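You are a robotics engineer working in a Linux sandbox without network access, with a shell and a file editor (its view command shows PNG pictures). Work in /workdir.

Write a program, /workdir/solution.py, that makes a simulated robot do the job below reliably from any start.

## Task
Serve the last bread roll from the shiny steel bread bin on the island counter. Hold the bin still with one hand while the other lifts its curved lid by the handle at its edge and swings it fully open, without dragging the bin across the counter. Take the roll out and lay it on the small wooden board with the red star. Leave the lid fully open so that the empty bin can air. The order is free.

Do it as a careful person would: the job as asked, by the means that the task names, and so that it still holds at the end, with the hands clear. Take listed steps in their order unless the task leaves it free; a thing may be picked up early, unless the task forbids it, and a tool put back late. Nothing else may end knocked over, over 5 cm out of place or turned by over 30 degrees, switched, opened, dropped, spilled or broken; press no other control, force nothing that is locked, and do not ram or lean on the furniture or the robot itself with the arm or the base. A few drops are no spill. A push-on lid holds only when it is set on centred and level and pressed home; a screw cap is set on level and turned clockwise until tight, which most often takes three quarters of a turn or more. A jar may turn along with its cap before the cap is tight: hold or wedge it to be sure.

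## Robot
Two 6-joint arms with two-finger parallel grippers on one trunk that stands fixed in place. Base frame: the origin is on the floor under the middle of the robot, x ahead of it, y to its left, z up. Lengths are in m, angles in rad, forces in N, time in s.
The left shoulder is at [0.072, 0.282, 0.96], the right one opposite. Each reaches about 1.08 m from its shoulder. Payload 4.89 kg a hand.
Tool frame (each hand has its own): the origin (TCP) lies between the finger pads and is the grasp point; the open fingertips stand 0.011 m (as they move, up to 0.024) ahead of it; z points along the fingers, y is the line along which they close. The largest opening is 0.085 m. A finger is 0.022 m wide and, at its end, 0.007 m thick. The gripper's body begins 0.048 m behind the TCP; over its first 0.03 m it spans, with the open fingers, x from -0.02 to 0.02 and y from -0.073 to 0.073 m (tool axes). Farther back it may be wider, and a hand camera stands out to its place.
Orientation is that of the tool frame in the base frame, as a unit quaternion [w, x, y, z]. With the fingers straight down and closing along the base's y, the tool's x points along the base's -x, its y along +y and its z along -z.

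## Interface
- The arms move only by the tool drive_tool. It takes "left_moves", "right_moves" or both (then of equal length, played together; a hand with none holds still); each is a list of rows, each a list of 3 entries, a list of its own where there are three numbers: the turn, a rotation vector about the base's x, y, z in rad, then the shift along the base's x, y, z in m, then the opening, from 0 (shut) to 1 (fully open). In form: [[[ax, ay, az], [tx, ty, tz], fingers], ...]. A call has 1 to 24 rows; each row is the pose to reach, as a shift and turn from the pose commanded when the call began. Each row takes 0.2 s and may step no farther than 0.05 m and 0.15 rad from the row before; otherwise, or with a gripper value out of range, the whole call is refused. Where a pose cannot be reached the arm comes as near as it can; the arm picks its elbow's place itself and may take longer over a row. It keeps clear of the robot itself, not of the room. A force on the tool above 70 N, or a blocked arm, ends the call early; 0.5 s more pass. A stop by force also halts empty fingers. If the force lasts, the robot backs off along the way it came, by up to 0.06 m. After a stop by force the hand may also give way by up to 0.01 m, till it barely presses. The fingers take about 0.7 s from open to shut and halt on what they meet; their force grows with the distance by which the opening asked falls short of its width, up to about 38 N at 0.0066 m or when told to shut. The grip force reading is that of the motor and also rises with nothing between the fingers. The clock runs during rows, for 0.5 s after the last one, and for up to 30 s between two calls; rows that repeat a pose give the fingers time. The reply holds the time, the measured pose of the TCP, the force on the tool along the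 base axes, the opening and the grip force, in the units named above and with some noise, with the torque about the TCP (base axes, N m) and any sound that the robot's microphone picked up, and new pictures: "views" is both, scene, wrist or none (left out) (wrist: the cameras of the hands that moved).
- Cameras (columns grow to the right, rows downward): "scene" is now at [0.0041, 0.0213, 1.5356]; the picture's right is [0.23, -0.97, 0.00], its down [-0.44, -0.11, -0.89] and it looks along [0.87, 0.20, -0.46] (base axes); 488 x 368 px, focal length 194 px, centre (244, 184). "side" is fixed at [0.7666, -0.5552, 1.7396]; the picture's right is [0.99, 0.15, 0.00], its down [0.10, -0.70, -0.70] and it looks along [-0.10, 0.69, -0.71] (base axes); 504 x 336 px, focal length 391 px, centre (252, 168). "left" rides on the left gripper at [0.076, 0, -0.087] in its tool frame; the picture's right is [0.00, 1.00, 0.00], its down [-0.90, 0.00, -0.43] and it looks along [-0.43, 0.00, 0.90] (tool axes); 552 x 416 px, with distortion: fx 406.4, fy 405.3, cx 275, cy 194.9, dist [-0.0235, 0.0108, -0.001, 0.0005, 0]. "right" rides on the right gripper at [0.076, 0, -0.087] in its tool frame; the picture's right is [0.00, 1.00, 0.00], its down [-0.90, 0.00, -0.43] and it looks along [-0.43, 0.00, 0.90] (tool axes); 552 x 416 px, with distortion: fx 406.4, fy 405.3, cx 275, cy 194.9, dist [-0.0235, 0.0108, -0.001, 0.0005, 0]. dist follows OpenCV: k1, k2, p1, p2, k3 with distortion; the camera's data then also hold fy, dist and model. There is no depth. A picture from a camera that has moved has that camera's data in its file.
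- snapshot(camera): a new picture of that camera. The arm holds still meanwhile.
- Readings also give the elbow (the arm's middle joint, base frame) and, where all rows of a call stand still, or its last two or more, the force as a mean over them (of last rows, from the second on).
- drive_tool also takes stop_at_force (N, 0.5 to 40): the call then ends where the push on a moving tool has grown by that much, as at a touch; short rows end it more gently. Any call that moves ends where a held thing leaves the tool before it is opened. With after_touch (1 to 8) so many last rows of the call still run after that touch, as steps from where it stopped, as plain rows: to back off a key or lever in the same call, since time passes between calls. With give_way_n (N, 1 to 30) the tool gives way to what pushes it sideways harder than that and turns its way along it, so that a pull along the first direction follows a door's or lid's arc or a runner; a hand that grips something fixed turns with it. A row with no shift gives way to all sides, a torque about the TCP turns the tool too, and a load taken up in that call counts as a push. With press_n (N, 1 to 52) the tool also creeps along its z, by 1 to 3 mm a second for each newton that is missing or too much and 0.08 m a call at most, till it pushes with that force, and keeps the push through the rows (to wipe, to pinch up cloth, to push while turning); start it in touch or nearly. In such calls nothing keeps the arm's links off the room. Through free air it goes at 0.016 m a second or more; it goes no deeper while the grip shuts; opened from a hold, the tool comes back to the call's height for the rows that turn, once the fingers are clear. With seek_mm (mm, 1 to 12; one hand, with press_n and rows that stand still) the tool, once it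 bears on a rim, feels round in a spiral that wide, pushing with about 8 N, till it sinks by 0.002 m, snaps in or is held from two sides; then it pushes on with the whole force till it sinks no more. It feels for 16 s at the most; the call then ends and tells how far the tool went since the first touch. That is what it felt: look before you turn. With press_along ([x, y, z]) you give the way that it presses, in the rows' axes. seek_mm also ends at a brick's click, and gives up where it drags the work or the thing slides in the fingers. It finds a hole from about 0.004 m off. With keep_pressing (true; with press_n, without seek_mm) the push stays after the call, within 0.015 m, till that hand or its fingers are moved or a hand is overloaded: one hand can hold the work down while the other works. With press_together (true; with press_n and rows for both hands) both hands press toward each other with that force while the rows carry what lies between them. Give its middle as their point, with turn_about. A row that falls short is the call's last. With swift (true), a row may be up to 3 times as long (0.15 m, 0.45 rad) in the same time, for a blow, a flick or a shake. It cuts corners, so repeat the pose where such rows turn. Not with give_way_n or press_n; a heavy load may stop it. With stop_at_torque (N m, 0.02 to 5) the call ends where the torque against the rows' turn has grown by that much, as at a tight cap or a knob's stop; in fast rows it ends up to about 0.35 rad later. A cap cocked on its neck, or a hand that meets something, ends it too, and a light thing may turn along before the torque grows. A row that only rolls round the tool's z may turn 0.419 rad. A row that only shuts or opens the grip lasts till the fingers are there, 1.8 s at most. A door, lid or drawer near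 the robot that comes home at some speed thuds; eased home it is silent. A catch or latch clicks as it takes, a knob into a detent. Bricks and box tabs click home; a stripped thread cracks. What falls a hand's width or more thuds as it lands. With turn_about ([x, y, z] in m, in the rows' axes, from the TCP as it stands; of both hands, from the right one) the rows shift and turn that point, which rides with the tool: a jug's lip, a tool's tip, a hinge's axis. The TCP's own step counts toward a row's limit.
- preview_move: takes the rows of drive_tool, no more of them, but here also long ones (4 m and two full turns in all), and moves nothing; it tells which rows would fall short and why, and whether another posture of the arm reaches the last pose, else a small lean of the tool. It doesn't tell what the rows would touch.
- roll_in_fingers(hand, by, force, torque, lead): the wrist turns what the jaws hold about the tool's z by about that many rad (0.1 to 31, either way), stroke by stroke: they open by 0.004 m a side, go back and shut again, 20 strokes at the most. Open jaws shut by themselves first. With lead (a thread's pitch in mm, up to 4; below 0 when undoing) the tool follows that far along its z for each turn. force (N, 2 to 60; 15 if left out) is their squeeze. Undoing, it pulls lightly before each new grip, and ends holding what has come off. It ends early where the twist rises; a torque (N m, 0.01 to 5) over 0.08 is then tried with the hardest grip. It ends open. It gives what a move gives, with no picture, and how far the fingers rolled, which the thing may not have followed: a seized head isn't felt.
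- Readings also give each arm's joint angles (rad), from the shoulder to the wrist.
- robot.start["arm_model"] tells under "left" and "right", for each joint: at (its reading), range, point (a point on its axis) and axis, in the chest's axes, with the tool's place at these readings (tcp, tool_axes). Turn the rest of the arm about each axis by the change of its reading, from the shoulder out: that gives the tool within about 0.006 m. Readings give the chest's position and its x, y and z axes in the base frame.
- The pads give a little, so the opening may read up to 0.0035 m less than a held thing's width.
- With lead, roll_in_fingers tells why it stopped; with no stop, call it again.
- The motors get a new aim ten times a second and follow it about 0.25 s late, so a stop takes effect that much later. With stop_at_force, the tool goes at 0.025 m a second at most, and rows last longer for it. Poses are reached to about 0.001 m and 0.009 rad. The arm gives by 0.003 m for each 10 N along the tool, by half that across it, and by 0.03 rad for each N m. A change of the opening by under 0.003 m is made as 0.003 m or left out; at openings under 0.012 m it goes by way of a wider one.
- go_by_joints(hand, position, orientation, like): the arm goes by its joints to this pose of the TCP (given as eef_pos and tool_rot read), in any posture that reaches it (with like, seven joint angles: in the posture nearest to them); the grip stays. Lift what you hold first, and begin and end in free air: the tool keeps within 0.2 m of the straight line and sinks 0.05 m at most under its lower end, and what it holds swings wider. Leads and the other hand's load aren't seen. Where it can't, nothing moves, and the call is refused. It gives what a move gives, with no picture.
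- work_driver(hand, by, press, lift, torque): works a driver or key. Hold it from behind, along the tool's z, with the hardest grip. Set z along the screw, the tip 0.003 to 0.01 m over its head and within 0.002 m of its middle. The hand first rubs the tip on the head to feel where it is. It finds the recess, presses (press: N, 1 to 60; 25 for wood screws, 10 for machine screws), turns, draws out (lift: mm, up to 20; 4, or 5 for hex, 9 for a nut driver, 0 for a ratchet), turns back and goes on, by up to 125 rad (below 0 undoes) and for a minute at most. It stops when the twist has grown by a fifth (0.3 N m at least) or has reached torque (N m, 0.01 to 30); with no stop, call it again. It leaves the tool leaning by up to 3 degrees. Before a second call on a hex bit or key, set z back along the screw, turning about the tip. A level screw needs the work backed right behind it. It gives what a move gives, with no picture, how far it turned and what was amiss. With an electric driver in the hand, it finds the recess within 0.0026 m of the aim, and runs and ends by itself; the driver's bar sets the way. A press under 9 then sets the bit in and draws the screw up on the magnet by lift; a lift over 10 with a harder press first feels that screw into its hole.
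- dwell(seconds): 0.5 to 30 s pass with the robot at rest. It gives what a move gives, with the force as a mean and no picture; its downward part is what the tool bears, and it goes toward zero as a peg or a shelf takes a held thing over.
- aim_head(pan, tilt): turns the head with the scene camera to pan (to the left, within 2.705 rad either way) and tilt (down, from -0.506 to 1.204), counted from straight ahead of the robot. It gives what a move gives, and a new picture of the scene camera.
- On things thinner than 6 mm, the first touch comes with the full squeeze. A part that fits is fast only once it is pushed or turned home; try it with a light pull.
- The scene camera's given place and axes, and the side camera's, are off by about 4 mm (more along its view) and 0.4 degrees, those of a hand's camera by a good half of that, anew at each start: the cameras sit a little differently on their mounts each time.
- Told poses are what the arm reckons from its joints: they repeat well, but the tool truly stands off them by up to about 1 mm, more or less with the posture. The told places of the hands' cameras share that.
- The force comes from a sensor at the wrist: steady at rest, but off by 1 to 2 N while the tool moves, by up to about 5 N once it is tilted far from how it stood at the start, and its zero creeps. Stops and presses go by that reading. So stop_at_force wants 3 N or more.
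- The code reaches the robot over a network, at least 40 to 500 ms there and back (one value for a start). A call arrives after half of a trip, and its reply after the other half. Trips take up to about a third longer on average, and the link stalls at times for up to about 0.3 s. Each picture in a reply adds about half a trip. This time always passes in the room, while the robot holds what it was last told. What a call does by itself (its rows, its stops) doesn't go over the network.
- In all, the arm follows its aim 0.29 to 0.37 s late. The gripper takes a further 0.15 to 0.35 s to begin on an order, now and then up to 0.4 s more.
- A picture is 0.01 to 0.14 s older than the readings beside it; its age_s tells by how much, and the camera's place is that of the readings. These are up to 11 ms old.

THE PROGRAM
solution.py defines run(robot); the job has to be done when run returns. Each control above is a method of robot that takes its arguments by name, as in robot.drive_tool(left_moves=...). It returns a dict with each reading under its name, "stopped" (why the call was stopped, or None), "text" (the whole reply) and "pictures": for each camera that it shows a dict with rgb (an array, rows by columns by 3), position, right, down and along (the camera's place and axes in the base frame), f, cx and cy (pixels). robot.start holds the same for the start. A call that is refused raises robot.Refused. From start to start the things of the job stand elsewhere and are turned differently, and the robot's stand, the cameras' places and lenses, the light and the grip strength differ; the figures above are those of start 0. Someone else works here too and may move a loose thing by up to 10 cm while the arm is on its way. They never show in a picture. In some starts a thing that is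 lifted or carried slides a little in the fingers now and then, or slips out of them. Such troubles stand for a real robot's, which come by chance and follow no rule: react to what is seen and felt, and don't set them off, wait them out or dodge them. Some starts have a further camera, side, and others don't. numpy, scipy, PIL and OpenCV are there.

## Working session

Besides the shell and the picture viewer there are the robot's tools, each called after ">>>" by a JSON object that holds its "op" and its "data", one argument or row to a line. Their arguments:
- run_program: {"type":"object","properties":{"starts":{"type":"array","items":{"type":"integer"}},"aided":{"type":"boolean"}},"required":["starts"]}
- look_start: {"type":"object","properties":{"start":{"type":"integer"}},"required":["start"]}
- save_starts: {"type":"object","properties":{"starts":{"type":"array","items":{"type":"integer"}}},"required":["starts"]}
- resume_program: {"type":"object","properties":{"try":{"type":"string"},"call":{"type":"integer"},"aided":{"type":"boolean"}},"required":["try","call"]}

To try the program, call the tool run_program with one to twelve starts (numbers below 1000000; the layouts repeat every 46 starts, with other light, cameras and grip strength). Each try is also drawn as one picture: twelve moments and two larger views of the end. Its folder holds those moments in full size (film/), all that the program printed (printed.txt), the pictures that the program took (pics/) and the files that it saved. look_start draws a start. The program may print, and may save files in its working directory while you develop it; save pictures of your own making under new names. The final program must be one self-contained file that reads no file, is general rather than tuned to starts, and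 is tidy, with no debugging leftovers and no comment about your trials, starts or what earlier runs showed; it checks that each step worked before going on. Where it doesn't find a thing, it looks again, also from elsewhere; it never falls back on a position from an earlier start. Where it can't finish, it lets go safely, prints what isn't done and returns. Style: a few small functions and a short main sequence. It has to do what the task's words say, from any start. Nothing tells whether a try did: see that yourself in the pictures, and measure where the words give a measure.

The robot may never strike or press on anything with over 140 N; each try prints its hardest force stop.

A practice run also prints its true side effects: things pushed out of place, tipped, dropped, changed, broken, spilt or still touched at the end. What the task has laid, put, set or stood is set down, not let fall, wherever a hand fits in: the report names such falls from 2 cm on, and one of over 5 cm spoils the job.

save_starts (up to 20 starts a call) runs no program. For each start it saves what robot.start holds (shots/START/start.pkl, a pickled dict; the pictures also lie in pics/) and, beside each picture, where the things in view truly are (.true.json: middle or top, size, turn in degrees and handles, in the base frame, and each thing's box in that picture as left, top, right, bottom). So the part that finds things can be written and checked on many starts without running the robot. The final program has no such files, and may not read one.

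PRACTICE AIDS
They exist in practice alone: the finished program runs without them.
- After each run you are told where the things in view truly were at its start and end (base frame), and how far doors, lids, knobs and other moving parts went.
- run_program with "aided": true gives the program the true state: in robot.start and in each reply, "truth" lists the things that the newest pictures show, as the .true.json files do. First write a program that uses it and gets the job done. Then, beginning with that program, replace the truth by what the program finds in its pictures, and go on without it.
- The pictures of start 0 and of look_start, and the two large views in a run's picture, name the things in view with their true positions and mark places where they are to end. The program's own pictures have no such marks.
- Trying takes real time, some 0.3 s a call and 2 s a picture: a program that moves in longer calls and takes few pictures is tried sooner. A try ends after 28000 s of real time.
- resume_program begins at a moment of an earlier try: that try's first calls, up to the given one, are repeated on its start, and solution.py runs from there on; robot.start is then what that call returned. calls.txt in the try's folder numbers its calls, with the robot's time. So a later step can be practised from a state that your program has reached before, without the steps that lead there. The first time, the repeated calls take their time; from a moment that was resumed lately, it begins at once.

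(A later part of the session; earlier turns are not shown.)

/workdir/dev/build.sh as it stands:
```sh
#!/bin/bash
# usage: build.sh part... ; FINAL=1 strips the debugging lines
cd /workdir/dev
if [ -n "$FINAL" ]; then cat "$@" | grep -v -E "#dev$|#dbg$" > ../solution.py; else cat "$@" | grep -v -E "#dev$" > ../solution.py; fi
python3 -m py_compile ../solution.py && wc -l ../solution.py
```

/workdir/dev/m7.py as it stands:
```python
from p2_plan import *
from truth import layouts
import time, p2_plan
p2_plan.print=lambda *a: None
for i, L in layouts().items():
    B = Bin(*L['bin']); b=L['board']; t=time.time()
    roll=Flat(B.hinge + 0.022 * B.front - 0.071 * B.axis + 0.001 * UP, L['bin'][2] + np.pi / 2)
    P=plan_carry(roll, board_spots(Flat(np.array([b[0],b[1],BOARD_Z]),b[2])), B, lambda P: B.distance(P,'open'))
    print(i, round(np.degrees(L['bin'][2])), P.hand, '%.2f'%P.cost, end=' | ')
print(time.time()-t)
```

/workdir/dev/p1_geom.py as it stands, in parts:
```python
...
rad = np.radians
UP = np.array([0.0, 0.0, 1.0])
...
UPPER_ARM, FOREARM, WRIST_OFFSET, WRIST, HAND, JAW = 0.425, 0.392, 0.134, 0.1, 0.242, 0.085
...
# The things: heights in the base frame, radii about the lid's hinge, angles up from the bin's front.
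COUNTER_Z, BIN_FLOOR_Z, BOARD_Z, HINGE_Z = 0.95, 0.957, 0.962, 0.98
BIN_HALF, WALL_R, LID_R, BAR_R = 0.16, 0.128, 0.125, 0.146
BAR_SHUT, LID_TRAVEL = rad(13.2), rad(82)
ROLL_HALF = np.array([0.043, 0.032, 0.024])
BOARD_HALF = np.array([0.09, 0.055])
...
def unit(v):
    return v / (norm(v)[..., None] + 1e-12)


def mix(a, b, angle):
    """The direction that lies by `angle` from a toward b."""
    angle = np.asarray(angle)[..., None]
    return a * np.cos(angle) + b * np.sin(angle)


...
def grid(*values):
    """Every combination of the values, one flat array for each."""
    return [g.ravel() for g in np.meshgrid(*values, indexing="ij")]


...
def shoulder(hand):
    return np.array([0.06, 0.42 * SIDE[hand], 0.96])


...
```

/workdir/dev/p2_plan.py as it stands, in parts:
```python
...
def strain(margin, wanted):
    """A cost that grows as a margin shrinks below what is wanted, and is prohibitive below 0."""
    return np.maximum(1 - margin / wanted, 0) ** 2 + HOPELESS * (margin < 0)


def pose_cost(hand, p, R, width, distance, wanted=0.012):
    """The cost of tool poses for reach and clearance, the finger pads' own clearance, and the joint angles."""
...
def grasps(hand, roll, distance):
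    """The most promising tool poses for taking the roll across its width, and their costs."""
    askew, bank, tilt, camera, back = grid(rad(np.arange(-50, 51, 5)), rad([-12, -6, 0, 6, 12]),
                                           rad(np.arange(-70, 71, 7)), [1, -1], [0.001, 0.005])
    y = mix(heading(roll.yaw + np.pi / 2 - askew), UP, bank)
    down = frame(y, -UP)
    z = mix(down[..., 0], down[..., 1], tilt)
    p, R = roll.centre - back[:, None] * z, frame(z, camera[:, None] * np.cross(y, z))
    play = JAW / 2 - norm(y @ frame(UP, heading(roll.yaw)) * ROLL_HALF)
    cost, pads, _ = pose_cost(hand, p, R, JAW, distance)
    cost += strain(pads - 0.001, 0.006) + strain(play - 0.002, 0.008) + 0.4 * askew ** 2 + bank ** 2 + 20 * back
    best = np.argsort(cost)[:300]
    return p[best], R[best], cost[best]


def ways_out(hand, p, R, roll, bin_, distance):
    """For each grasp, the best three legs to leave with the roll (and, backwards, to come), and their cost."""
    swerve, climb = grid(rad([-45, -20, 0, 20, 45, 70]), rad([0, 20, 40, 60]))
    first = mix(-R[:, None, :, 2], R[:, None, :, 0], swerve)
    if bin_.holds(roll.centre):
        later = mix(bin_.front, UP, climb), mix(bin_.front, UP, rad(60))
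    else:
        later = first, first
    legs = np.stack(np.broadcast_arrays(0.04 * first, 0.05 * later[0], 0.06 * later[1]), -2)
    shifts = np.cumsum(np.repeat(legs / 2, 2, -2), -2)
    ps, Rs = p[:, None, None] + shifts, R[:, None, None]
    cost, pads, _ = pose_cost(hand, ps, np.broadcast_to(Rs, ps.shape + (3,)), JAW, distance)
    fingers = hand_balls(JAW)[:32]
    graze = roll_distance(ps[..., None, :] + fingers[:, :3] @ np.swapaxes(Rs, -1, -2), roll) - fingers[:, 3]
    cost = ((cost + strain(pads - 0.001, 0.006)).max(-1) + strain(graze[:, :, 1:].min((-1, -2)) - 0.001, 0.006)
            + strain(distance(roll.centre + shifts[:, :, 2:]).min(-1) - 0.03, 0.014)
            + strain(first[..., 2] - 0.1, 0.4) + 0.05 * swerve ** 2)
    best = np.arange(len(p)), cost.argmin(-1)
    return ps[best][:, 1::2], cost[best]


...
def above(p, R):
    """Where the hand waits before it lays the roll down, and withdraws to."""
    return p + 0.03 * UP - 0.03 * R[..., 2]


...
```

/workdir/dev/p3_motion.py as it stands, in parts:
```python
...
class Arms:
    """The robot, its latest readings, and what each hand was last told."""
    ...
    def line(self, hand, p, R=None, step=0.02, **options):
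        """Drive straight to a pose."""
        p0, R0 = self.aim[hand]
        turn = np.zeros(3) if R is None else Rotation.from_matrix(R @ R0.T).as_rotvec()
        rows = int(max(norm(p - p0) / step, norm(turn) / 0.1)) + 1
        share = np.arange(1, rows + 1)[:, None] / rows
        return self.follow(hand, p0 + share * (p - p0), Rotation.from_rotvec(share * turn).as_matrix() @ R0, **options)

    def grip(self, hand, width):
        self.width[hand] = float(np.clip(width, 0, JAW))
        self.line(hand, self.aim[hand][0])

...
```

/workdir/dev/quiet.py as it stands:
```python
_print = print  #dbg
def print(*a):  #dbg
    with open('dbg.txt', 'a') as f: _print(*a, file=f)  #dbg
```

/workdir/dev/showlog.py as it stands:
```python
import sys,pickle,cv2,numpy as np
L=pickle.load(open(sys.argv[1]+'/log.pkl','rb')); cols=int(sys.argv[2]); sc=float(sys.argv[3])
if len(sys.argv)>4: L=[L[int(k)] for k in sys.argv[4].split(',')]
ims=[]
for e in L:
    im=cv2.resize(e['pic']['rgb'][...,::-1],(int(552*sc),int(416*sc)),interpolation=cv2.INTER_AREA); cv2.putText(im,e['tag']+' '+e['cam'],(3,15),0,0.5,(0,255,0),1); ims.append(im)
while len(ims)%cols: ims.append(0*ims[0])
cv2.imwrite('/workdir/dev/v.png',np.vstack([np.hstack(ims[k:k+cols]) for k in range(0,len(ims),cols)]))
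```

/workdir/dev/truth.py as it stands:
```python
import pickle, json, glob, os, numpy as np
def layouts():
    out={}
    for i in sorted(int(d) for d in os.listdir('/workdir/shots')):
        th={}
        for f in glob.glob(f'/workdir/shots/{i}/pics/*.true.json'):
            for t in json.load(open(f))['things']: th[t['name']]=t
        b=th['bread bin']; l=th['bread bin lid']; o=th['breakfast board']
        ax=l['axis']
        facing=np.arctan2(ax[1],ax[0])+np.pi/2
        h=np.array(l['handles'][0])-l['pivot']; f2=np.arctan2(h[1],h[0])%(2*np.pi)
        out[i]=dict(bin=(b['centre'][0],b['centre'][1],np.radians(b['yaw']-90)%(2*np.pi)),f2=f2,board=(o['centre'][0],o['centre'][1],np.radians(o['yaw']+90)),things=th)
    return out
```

View /workdir/dev/v.png

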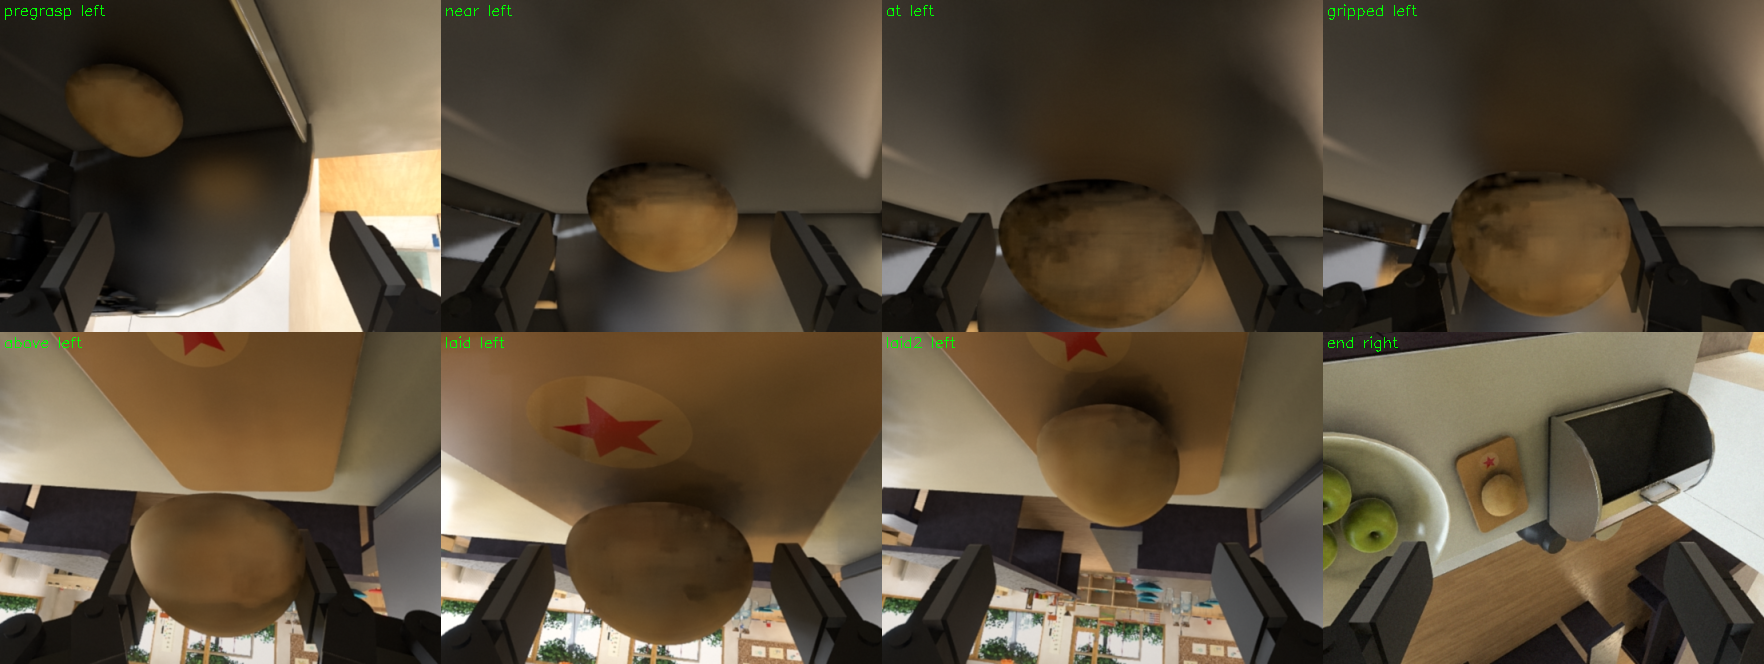

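```bash
cd /workdir/dev; cat ../runs/007_start46/calls.txt | tr '\n' ';' | cut -c1-2000; cat > t3.py <<'E'
import pickle
def run(robot):
    A = Arms(robot); h='left'; log=[]
    for w in list(np.arange(0.050, 0.030, -0.0031))+[0.04,0.045,0.05,0.054]:
        A.grip(h, w); f=A.now[h+'_finger_force']; r = robot.dwell(seconds=1.0)
        _print('W %.4f' % w, r[h + '_gripper_width'], f, r[h + '_finger_force'])
        r = robot.snapshot(camera=h); log.append(dict(tag='%.3f'%w, cam=h, pic=r['pictures'][h]))
    pickle.dump(log, open('log.pkl', 'wb'))
    A.line(h, A.aim[h][0]-0.07*UP, step=0.003, stop_at_force=3); A.grip(h,JAW); A.line(h, above(*A.aim[h]))
    _print(robot.snapshot(camera=h)['truth'])
E
./build.sh p1_geom.py quiet.py p2_plan.py p3_motion.py t3.py
```

```text
1 2.1 s drive_tool;2 4.8 s drive_tool;3 4.9 s snapshot;4 5.0 s snapshot;5 10.8 s drive_tool;6 15.2 s drive_tool;7 15.2 s snapshot;8 15.4 s snapshot;9 16.8 s drive_tool;10 19.6 s drive_tool;11 21.9 s drive_tool;12 23.4 s drive_tool;13 26.0 s drive_tool;14 27.5 s drive_tool;15 29.0 s drive_tool;16 31.7 s drive_tool;17 35.3 s drive_tool;18 37.4 s drive_tool;19 40.3 s drive_tool;20 41.6 s drive_tool;21 42.9 s drive_tool;22 44.2 s drive_tool;23 48.9 s drive_tool;24 53.8 s drive_tool;25 57.2 s drive_tool;26 57.3 s snapshot;27 60.8 s drive_tool;28 66.4 s drive_tool;29 69.1 s drive_tool;30 69.2 s snapshot;31 74.7 s drive_tool;32 77.5 s drive_tool;33 77.5 s snapshot;34 77.7 s snapshot;35 77.9 s snapshot;36 78.0 s snapshot;37 84.2 s drive_tool;38 84.3 s snapshot;39 85.8 s drive_tool;40 87.1 s drive_tool;41 87.2 s snapshot;42 90.0 s drive_tool;43 90.1 s snapshot;44 91.5 s drive_tool;45 92.5 s dwell;46 94.1 s drive_tool;47 95.2 s dwell;48 96.7 s drive_tool;49 97.8 s dwell;50 99.3 s drive_tool;51 100.4 s dwell;52 101.5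 s drive_tool;53 102.6 s dwell;54 103.9 s drive_tool;55 105.0 s dwell;56 106.1 s drive_tool;57 107.2 s dwell;58 108.5 s drive_tool;59 109.6 s dwell;60 110.9 s drive_tool;61 112.0 s dwell;62 112.1 s snapshot;63 113.3 s drive_tool;64 114.6 s drive_tool;65 116.1 s drive_tool;66 116.2 s snapshot;67 121.9 s drive_tool;68 127.4 s drive_tool;69 129.3 s drive_tool;70 129.4 s snapshot;71 131.7 s drive_tool;72 135.3 s drive_tool;73 136.6 s drive_tool;74 136.7 s snapshot;75 138.1 s drive_tool;76 138.2 s snapshot;77 144.1 s drive_tool;78 145.0 s drive_tool;79 146.6 s drive_tool;80 146.7 s snapshot;81 146.8 s snapshot;
449 ../solution.py
```

>>> {"op": "resume_program", "data": {
  "try": "007_start46",
  "call": 70,
  "aided": true
}}

```text
start 46: the program ran to its end; ended at 170 s after 37 calls; force stops 0; side effects: none; picture: runs/008_start46/film.png
truly, at the start (base frame, m): bread bin middle [0.91, 0.2, 1.029], turned -90.0 degrees; bread bin lid middle [0.835, 0.2, 1.06], turned to -0.0 degrees (shut 0.0, open 82.0); breakfast board middle [0.894, -0.078, 0.956], turned 99.0 degrees
truly, at the end (base frame, m): bread bin middle [0.91, 0.2, 1.029], turned -90.0 degrees; bread bin lid middle [0.979, 0.2, 1.065], turned to 82.0 degrees (shut 0.0, open 82.0); bread roll middle [0.889, -0.064, 0.982]; breakfast board middle [0.894, -0.078, 0.956], turned 99.0 degrees; apple middle [0.863, -0.289, 0.988], turned 140.0 degrees; fruit bowl middle [0.84, -0.33, 0.993], turned 90.0 degrees; apple middle [0.793, -0.33, 0.988], turned 90.0 degrees; apple middle [0.864, -0.37, 0.988], turned -170.0 degrees; tin cupboard top drawer middle [0.757, 0.125, 0.811], slid to 0.0 (shut 0.0, open 0.225)
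truly, parts that move: bread bin lid turns from 0 (shut) to 82 (open) degrees: -0 at the start, -0 to 82 on the way, 82 at the end; tin cupboard top drawer slides from 0 (shut) to 225 (open) mm: 0 at the start, 0 to 0 on the way, 0 at the end
W 0.0500 0.0504 1.0 1.5
W 0.0469 0.0472 1.2 0.9
W 0.0438 0.0448 1.4 1.3
W 0.0407 0.0416 2.1 2.3
W 0.0376 0.0384 2.6 2.4
W 0.0345 0.0356 2.6 2.2
W 0.0314 0.0328 2.7 2.9
W 0.0400 0.0392 1.1 1.7
W 0.0450 0.0452 0.5 0.5
W 0.0500 0.05 0.0 0.0
W 0.0540 0.054 0.1 0.1
[{'name': 'bread bin', 'centre': [0.91, 0.2, 1.029], 'size': [0.32, 0.258, 0.159], 'yaw': -90.0, 'tilt': 0, 'foot_top_z': [0.95, 1.109]}, {'name': 'bread bin lid', 'centre': [0.979, 0.2, 1.065], 'handles': [[0.923, 0.2, 1.125]], 'moves': 'turns', 'axis': [0.0, 1.0, 0.0], 'pivot': [0.91, 0.2, 0.98], 'now': 82.0, 'shut_open': [0.0, 82.0]}, {'name': 'bread roll', 'centre': [0.889, -0.064, 0.982], 'corners': [[0.848, -0.068, 0.982], [0.912, -0.097, 0.986], [0.928, -0.056, 0.983], [0.865, -0.034, 0.977]], 'top_z': 1.007}, {'name': 'breakfast board', 'centre': [0.894, -0.078, 0.956], 'size': [0.11, 0.18, 0.012], 'yaw': 99.0, 'tilt': 0, 'foot_top_z': [0.95, 0.962]}, {'name': 'apple', 'centre': [0.863, -0.289, 0.988], 'size': [0.071, 0.071, 0.062], 'yaw': 140.0, 'tilt': 0, 'foot_top_z': [0.957, 1.019]}, {'name': 'fruit bowl', 'centre': [0.84, -0.33, 0.993], 'size': [0.292, 0.292, 0.087], 'yaw': 90.0, 'tilt': 0, 'foot_top_z': [0.95, 1.037]}, {'name': 'apple', 'centre': [0.793, -0.33, 0.988], 'size': [0.071, 0.071, 0.062], 'yaw': 90.0, 'tilt': 0, 'foot_top_z': [0.957, 1.019]}, {'name': 'apple', 'centre': [0.864, -0.37, 0.988], 'size': [0.071, 0.071, 0.062], 'yaw': -170.0, 'tilt': 0, 'foot_top_z': [0.957, 1.019]}, {'name': 'tin cupboard top drawer', 'centre': [0.757, 0.125, 0.811], 'handles':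 [[0.662, 0.125, 0.896]], 'moves': 'slides', 'axis': [-1.0, 0.0, 0.0], 'now': 0.0, 'shut_open': [0.0, 0.225]}]
```

```bash
cd /workdir; python3 dev/showlog.py runs/008_start46 4 0.7 0,3,6,10
```

```text
(no output)
```

View /workdir/dev/v.png

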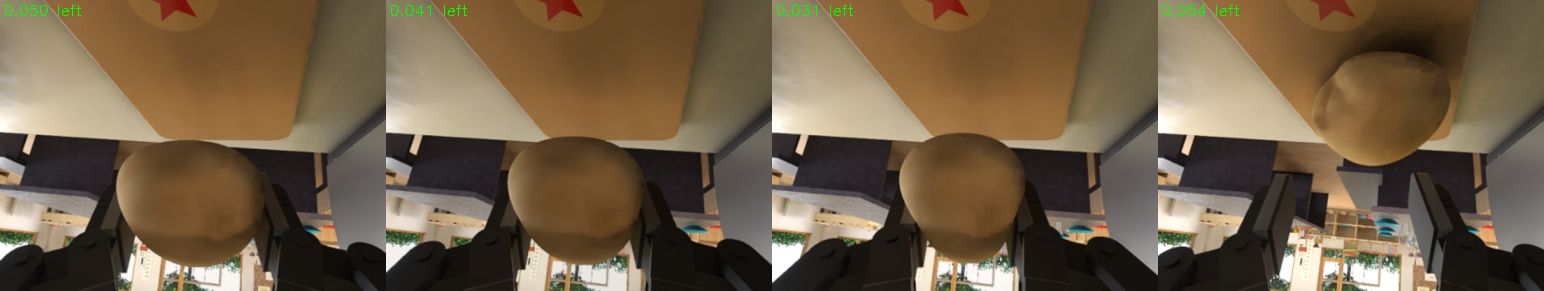

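```bash
cd /workdir/dev; python3 - <<'E'
s=open('p1_geom.py').read()
s=s.replace("0.95, 0.957, 0.962, 0.98","0.95, 0.96, 0.962, 0.98").replace("ROLL_HALF = np.array([0.043, 0.032, 0.024])","ROLL_HALF, ROLL_GRIP = np.array([0.042, 0.031, 0.022]), 0.049")
open('p1_geom.py','w').write(s)
s=open('p2_plan.py').read()
s=s.replace('''rad(np.arange(-50, 51, 5)), rad([-12, -6, 0, 6, 12]),
                                           rad(np.arange(-70, 71, 7)), [1, -1], [0.001, 0.005])''','''rad(np.arange(-60, 61, 5)), rad([-12, -6, 0, 6, 12]),
                                           rad(np.arange(-70, 71, 7)), [1, -1], [0.003, 0.008])''')
s=s.replace('''    cost, pads, _ = pose_cost(hand, p, R, JAW, distance)
    cost += strain(pads - 0.001, 0.006) + strain(play - 0.002, 0.008)''','''    cost, pads, _ = pose_cost(hand, p, R, JAW, distance)
    pads = np.minimum(pads, pose_cost(hand, p, R, ROLL_GRIP, distance)[1])
    cost += strain(pads - 0.001, 0.006) + strain(play - 0.002, 0.008)''')
s=s.replace('''    swerve, climb = grid(rad([-45, -20, 0, 20, 45, 70]), rad([0, 20, 40, 60]))''','''    swerve, climb, home = grid(rad([-45, -20, 0, 20, 45]), rad([0, 25, 50]), [0, 0.8])''')
s=s.replace('''        later = mix(bin_.front, UP, climb), mix(bin_.front, UP, rad(60))''','''        homeward = home[:, None] * unit(shoulder(hand) - roll.centre)
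        later = unit(mix(bin_.front, UP, climb) + homeward / 2), unit(mix(bin_.front, UP, rad(55)) + homeward)''')
open('p2_plan.py','w').write(s)
E
sed -i 's/^p2_plan.print=.*//' m7.py; python3 m7.py | sed 's/ | /\n/g' | grep -B2 -E "^(0|1|10|13|5|17|26|27|2) " | grep -v "^--"
```

```text
   carry left [0.68 0.08 0.  ] z [ 0.33  0.58 -0.74] x [-0.37 -0.64 -0.67]
   carry right [105.97   0.45   0.  ] z [ 0.58  0.6  -0.56] x [0.29 0.48 0.82]
0 180 left 0.76
   carry left [1.58 0.02 0.  ] z [-0.15  0.45 -0.88] x [ 0.27 -0.84 -0.47]
   carry right [2.36 0.27 0.  ] z [-0.23  0.86 -0.45] x [-0.23  0.4   0.89]
1 258 left 1.60
   carry left [0.68 0.08 0.26] z [ 0.33  0.58 -0.74] x [-0.37 -0.64 -0.67]
   carry right [1.04 0.18 0.  ] z [ 0.52  0.65 -0.56] x [0.25 0.51 0.82]
2 180 left 1.02
   carry left [0.97 0.01 0.46] z [-0.11  0.56 -0.82] x [ 0.16 -0.8  -0.57]
   carry right [0.89 0.03 0.  ] z [-0.31  0.77 -0.56] x [-0.32  0.46  0.82]
5 241 right 0.91
   carry left [2.67 0.64 0.  ] z [-0.    0.37 -0.93] x [ 0.29 -0.89 -0.36]
   carry right [1.94 0.17 0.  ] z [-0.17  0.81 -0.56] x [-0.24  0.51  0.82]
10 256 right 2.11
   carry left [1.58 0.15 0.  ] z [-0.15  0.44 -0.88] x [ 0.29 -0.83 -0.47]
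   carry right [1.43 0.03 0.  ] z [-0.27  0.78 -0.56] x [-0.18  0.53  0.83]
13 259 right 1.45
   carry left [  0.82   0.15 101.17] z [ 0.55 -0.15 -0.82] x [-0.79  0.21 -0.57]
   carry right [121.3  110.13   0.21] z [ 0.71  0.26 -0.66] x [-0.62 -0.22 -0.75]
17 120 left 102.14
   carry left [0.82 0.15 0.7 ] z [ 0.48 -0.31 -0.82] x [-0.69  0.45 -0.57]
   carry right [1.2269e+02 1.2479e+02 2.0000e-02] z [ 0.46  0.76 -0.45] x [0.13 0.44 0.89]
26 102 left 1.67
   carry left [0.97 0.01 0.  ] z [ 0.45 -0.35 -0.82] x [-0.65  0.5  -0.57]
   carry right [2.3163e+02 2.2700e+02 3.0000e-02] z [ 0.88  0.11 -0.45] x [0.45 0.06 0.89]
27 102 left 0.97
```

```bash
cd /workdir/dev && ls -la && cat build.sh quiet.py && cat p1_geom.py
```

```text
total 13428
drwxr-xr-x 2 agent agent    4096 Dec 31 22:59 .
drwxr-xr-x 8 agent agent    4096 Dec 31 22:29 ..
-rw-r--r-- 1 agent agent    2126 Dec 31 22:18 base.py
-rwxr-xr-x 1 agent agent     287 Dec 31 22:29 build.sh
-rw-r--r-- 1 agent agent    3941 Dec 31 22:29 collect.py
-rw-r--r-- 1 agent agent    2387 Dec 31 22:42 collect2.py
-rw-r--r-- 1 agent agent     329 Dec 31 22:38 data.py
-rw-r--r-- 1 agent agent    1198 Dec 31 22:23 kin.py
-rw-r--r-- 1 agent agent    1513 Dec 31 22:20 m1.py
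-rw-r--r-- 1 agent agent    1249 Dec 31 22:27 m2.py
-rw-r--r-- 1 agent agent     867 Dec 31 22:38 m3.py
-rw-r--r-- 1 agent agent    1198 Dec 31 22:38 m4.py
-rw-r--r-- 1 agent agent    3231 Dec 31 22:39 m5.py
-rw-r--r-- 1 agent agent    1935 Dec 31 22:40 m6.py
-rw-r--r-- 1 agent agent     462 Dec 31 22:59 m7.py
-rw-r--r-- 1 agent agent     661 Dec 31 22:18 mont.py
-rw-r--r-- 1 agent agent    8050 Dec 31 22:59 p1_geom.py
-rw-r--r-- 1 agent agent    8261 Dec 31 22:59 p2_plan.py
-rw-r--r-- 1 agent agent    4802 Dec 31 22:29 p3_motion.py
-rw-r--r-- 1 agent agent     103 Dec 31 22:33 quiet.py
-rw-r--r-- 1 agent agent 4464278 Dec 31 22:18 scene_a.png
-rw-r--r-- 1 agent agent     540 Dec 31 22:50 showlog.py
-rw-r--r-- 1 agent agent 4338388 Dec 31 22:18 side_a.png
-rw-r--r-- 1 agent agent 4297775 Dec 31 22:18 side_b.png
-rw-r--r-- 1 agent agent     791 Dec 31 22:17 summ.py
-rw-r--r-- 1 agent agent     601 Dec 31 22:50 t3.py
-rw-r--r-- 1 agent agent     694 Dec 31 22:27 truth.py
-rw-r--r-- 1 agent agent  523621 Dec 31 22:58 v.png
-rw-r--r-- 1 agent agent     885 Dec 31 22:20 vis.py
#!/bin/bash
# usage: build.sh part... ; FINAL=1 strips the debugging lines
cd /workdir/dev
if [ -n "$FINAL" ]; then cat "$@" | grep -v -E "#dev$|#dbg$" > ../solution.py; else cat "$@" | grep -v -E "#dev$" > ../solution.py; fi
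python3 -m py_compile ../solution.py && wc -l ../solution.py
_print = print  #dbg
def print(*a):  #dbg
    with open('dbg.txt', 'a') as f: _print(*a, file=f)  #dbg
from collections import namedtuple
from itertools import product

import cv2
import numpy as np
from scipy.ndimage import map_coordinates
from scipy.optimize import minimize
from scipy.spatial.transform import Rotation

rad = np.radians
UP = np.array([0.0, 0.0, 1.0])
SIDE = {"left": 1.0, "right": -1.0}
OTHER = {"left": "right", "right": "left"}

# The robot: link lengths, and joint ranges less a margin that also keeps off the singular postures.
UPPER_ARM, FOREARM, WRIST_OFFSET, WRIST, HAND, JAW = 0.425, 0.392, 0.134, 0.1, 0.242, 0.085
Q_MIN = np.array([-1.5, -1.2, 0.22, 0.2, 0.3, -2.98])
Q_MAX = np.array([1.5, 1.7, 2.6, 4.4, 2.8, 2.98])
CAMERA_AT, CAMERA_TILT = np.array([0.076, 0.0, -0.087]), np.arcsin(0.43)

# The things: heights in the base frame, radii about the lid's hinge, angles up from the bin's front.
COUNTER_Z, BIN_FLOOR_Z, BOARD_Z, HINGE_Z = 0.95, 0.96, 0.962, 0.98
BIN_HALF, WALL_R, LID_R, BAR_R = 0.16, 0.128, 0.125, 0.146
BAR_SHUT, LID_TRAVEL = rad(13.2), rad(82)
ROLL_HALF, ROLL_GRIP = np.array([0.042, 0.031, 0.022]), 0.049
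BOARD_HALF = np.array([0.09, 0.055])


# ---------------------------------------------------------------- geometry

def dot(a, b):
    return np.sum(a * b, -1)


def norm(v):
    return np.linalg.norm(v, axis=-1)


def unit(v):
    return v / (norm(v)[..., None] + 1e-12)


def mix(a, b, angle):
    """The direction that lies by `angle` from a toward b."""
    angle = np.asarray(angle)[..., None]
    return a * np.cos(angle) + b * np.sin(angle)


def heading(angle):
    return mix(np.array([1.0, 0, 0]), np.array([0, 1.0, 0]), angle)


def frame(z, x):
    """Tool axes (as columns) with this z and, as nearly as may be, this x."""
    z, x = np.broadcast_arrays(unit(z), x)
    x = unit(x - dot(x, z)[..., None] * z)
    return np.stack([x, np.cross(z, x), z], -1)


def grid(*values):
    """Every combination of the values, one flat array for each."""
    return [g.ravel() for g in np.meshgrid(*values, indexing="ij")]


class Bin:
    """The bread bin at (x, y), its front facing the direction `facing`."""

    def __init__(self, x, y, facing):
        self.pose = np.array([x, y, facing])
        self.hinge = np.array([x, y, HINGE_Z])
        self.front = heading(facing)
        self.axis = np.cross(UP, self.front)

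    def at(self, angle, radius, along=0.0):
        return (self.hinge + np.asarray(radius)[..., None] * mix(self.front, UP, angle)
                + np.asarray(along)[..., None] * self.axis)

    def holds(self, point):
        d = point - self.hinge
        return abs(d @ self.axis) < BIN_HALF and abs(d @ self.front) < WALL_R

    def distance(self, points, lid):
        """Distance of points from the bin and the counter; lid is "shut", "moving" or "open"."""
        d = points - self.hinge
        a, f, h = np.abs(d @ self.axis), d @ self.front, d[..., 2]
        r = np.hypot(f, np.maximum(h, 0))
        beyond = a - BIN_HALF
        parts = [points[..., 2] - COUNTER_Z, slab(r - WALL_R, np.abs(beyond + 0.004) - 0.004)]
        if lid == "open":
            edge = np.hypot(f - 0.122 * np.cos(LID_TRAVEL), h - 0.122 * np.sin(LID_TRAVEL)) - 0.004
            back = np.where(np.arctan2(np.maximum(h, 0), f) > LID_TRAVEL, np.abs(r - 0.119) - 0.007, edge)
            sill = slab(np.abs(f - 0.124) - 0.004, h)
            floor = slab(np.abs(f) - WALL_R, points[..., 2] - BIN_FLOOR_Z)
            parts.append(slab(np.minimum(np.minimum(back, sill), floor), beyond))
        else:
            parts.append(slab(r - LID_R, beyond))
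        if lid != "moving":
            angle = BAR_SHUT + (LID_TRAVEL if lid == "open" else 0)
            bar = np.hypot(f - 0.138 * np.cos(angle), h - 0.138 * np.sin(angle))
            parts.append(slab(bar - 0.013, a - 0.043))
        return np.min(parts, 0)


def slab(a, b):
    """Signed distance from the overlap of two bodies at right angles."""
    return np.hypot(np.maximum(a, 0), np.maximum(b, 0)) + np.minimum(np.maximum(a, b), 0)


# ---------------------------------------------------------------- the arms' model

def shoulder(hand):
    return np.array([0.06, 0.42 * SIDE[hand], 0.96])


def joints_for(hand, p, R):
    """The six joint angles (elbow up) that put the tool at p, R."""
    s, x, z = SIDE[hand], R[..., 0], R[..., 2]
    c = p - HAND * z - shoulder(hand)
    pan = np.arctan2(c[..., 1], c[..., 0]) + s * np.arcsin(np.minimum(WRIST_OFFSET / norm(c[..., :2]), 1))
    out, side = heading(pan), heading(pan + np.pi / 2)
    w = unit(np.cross(z, side))
    u, h = dot(c - WRIST * w, out), (c - WRIST * w)[..., 2]
    q3 = np.arccos(np.clip((u * u + h * h - UPPER_ARM ** 2 - FOREARM ** 2) / (2 * UPPER_ARM * FOREARM), -1, 1))
    q2 = np.arctan2(u, h) - np.arctan2(FOREARM * np.sin(q3), UPPER_ARM + FOREARM * np.cos(q3))
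    q4 = (q2 + q3 + np.pi / 2 - np.arctan2(dot(w, out), w[..., 2]) + 1.3) % (2 * np.pi) - 1.3
    q5 = np.arccos(np.clip(-s * dot(z, side), -1, 1))
    q6 = np.arctan2(s * dot(np.cross(w, x), z), -dot(w, x))
    return np.stack([-s * pan, q2, q3, q4, q5, q6], -1)


def links(hand, q):
    """For joint angles q: the tool's p and R, the elbow, the forearm's end, the inward and the wrist's direction."""
    s, (q1, q2, q3, q4, q5, q6) = SIDE[hand], np.moveaxis(q, -1, 0)
    out, inward = heading(-s * q1), heading(-s * (q1 + np.pi / 2))
    elbow = shoulder(hand) + UPPER_ARM * mix(UP, out, q2)
    end = elbow + FOREARM * mix(UP, out, q2 + q3)
    w = mix(UP, out, q2 + q3 - q4 + np.pi / 2)
    z = mix(inward, s * np.cross(inward, w), -q5)
    R = frame(z, mix(-w, s * np.cross(z, w), q6))
    return end + WRIST_OFFSET * inward + WRIST * w + HAND * z, R, elbow, end, inward, w


def fingertip(width):
    """How far the fingertips stand ahead of the TCP at this opening."""
    return np.sqrt(0.0575 ** 2 - (width / 2 - 0.0057) ** 2) - 0.0333


def hand_balls(width):
    """The hand as balls (x, y, z, radius) in the tool frame; the first twelve are the finger pads."""
    g, tip = width / 2, fingertip(width)
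    knuckle = np.array([0.061 - 0.006 * (1 - width / JAW), -0.064 - 0.022 * width / JAW])
    joint = np.array([g + 0.024, tip - 0.051])
    finger = [(0.007, g + 0.0035, tip - back, 0.004) for back in (0.004, 0.013, 0.022)]
    finger += [(0.005, g + 0.008, tip - 0.031, 0.008), (0.009, g + 0.008, tip - 0.047, 0.011),
               (0.007, *joint, 0.009), (0.005, *(joint + knuckle) / 2, 0.011), (0.005, *knuckle, 0.012)]
    balls = [(x * i, y * j, z, r) for x, y, z, r in finger for i in (1, -1) for j in (1, -1)]
    balls += [(0, 0.022, -0.085, 0.026), (0, -0.022, -0.085, 0.026), (0.05, 0, -0.11, 0.016), (0.083, 0, -0.102, 0.027)]
    return np.array(balls + [(0, 0, -z, r) for z, r in [(0.115, 0.042), (0.15, 0.043), (0.19, 0.045), (0.23, 0.048), (0.265, 0.05)]])


def arm_balls(hand, q, width):
    """Centres and radii of the balls that make up a hand and its arm."""
    p, R, elbow, end, inward, w = links(hand, q)
    local = hand_balls(width)
    wrist, upper = end + WRIST_OFFSET * inward, elbow + 0.138 * inward
    balls = [(wrist + t * w, 0.048) for t in (-0.02, 0.02, 0.06)]
    balls += [(end + t * inward, 0.048) for t in (-0.015, 0.03, 0.08)]
    balls += [(end + t * (elbow - end), 0.046 + 0.02 * t) for t in (0.15, 0.3, 0.45, 0.6, 0.8, 1)]
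    balls += [(upper + t * (shoulder(hand) - elbow), 0.07) for t in (0, 0.25, 0.5)]
    centres = np.concatenate([p[..., None, :] + local[:, :3] @ np.swapaxes(R, -1, -2),
                              np.stack([c for c, _ in balls], -2)], -2)
    return centres, np.concatenate([local[:, 3], [r for _, r in balls]])


def joint_room(q):
    """How far the nearest joint is from the end of its range; below 0 where the pose is out of reach."""
    return np.minimum(q - Q_MIN, Q_MAX - q).min(-1)


def arm_gap(first, second):
    """Least distance between two arms given as balls."""
    (a, ra), (b, rb) = first, second
    squares = dot(a, a)[..., :, None] + dot(b, b)[..., None, :] - 2 * a @ np.swapaxes(b, -1, -2)
    return (np.sqrt(np.maximum(squares, 0)) - ra[:, None] - rb).min((-1, -2))
```

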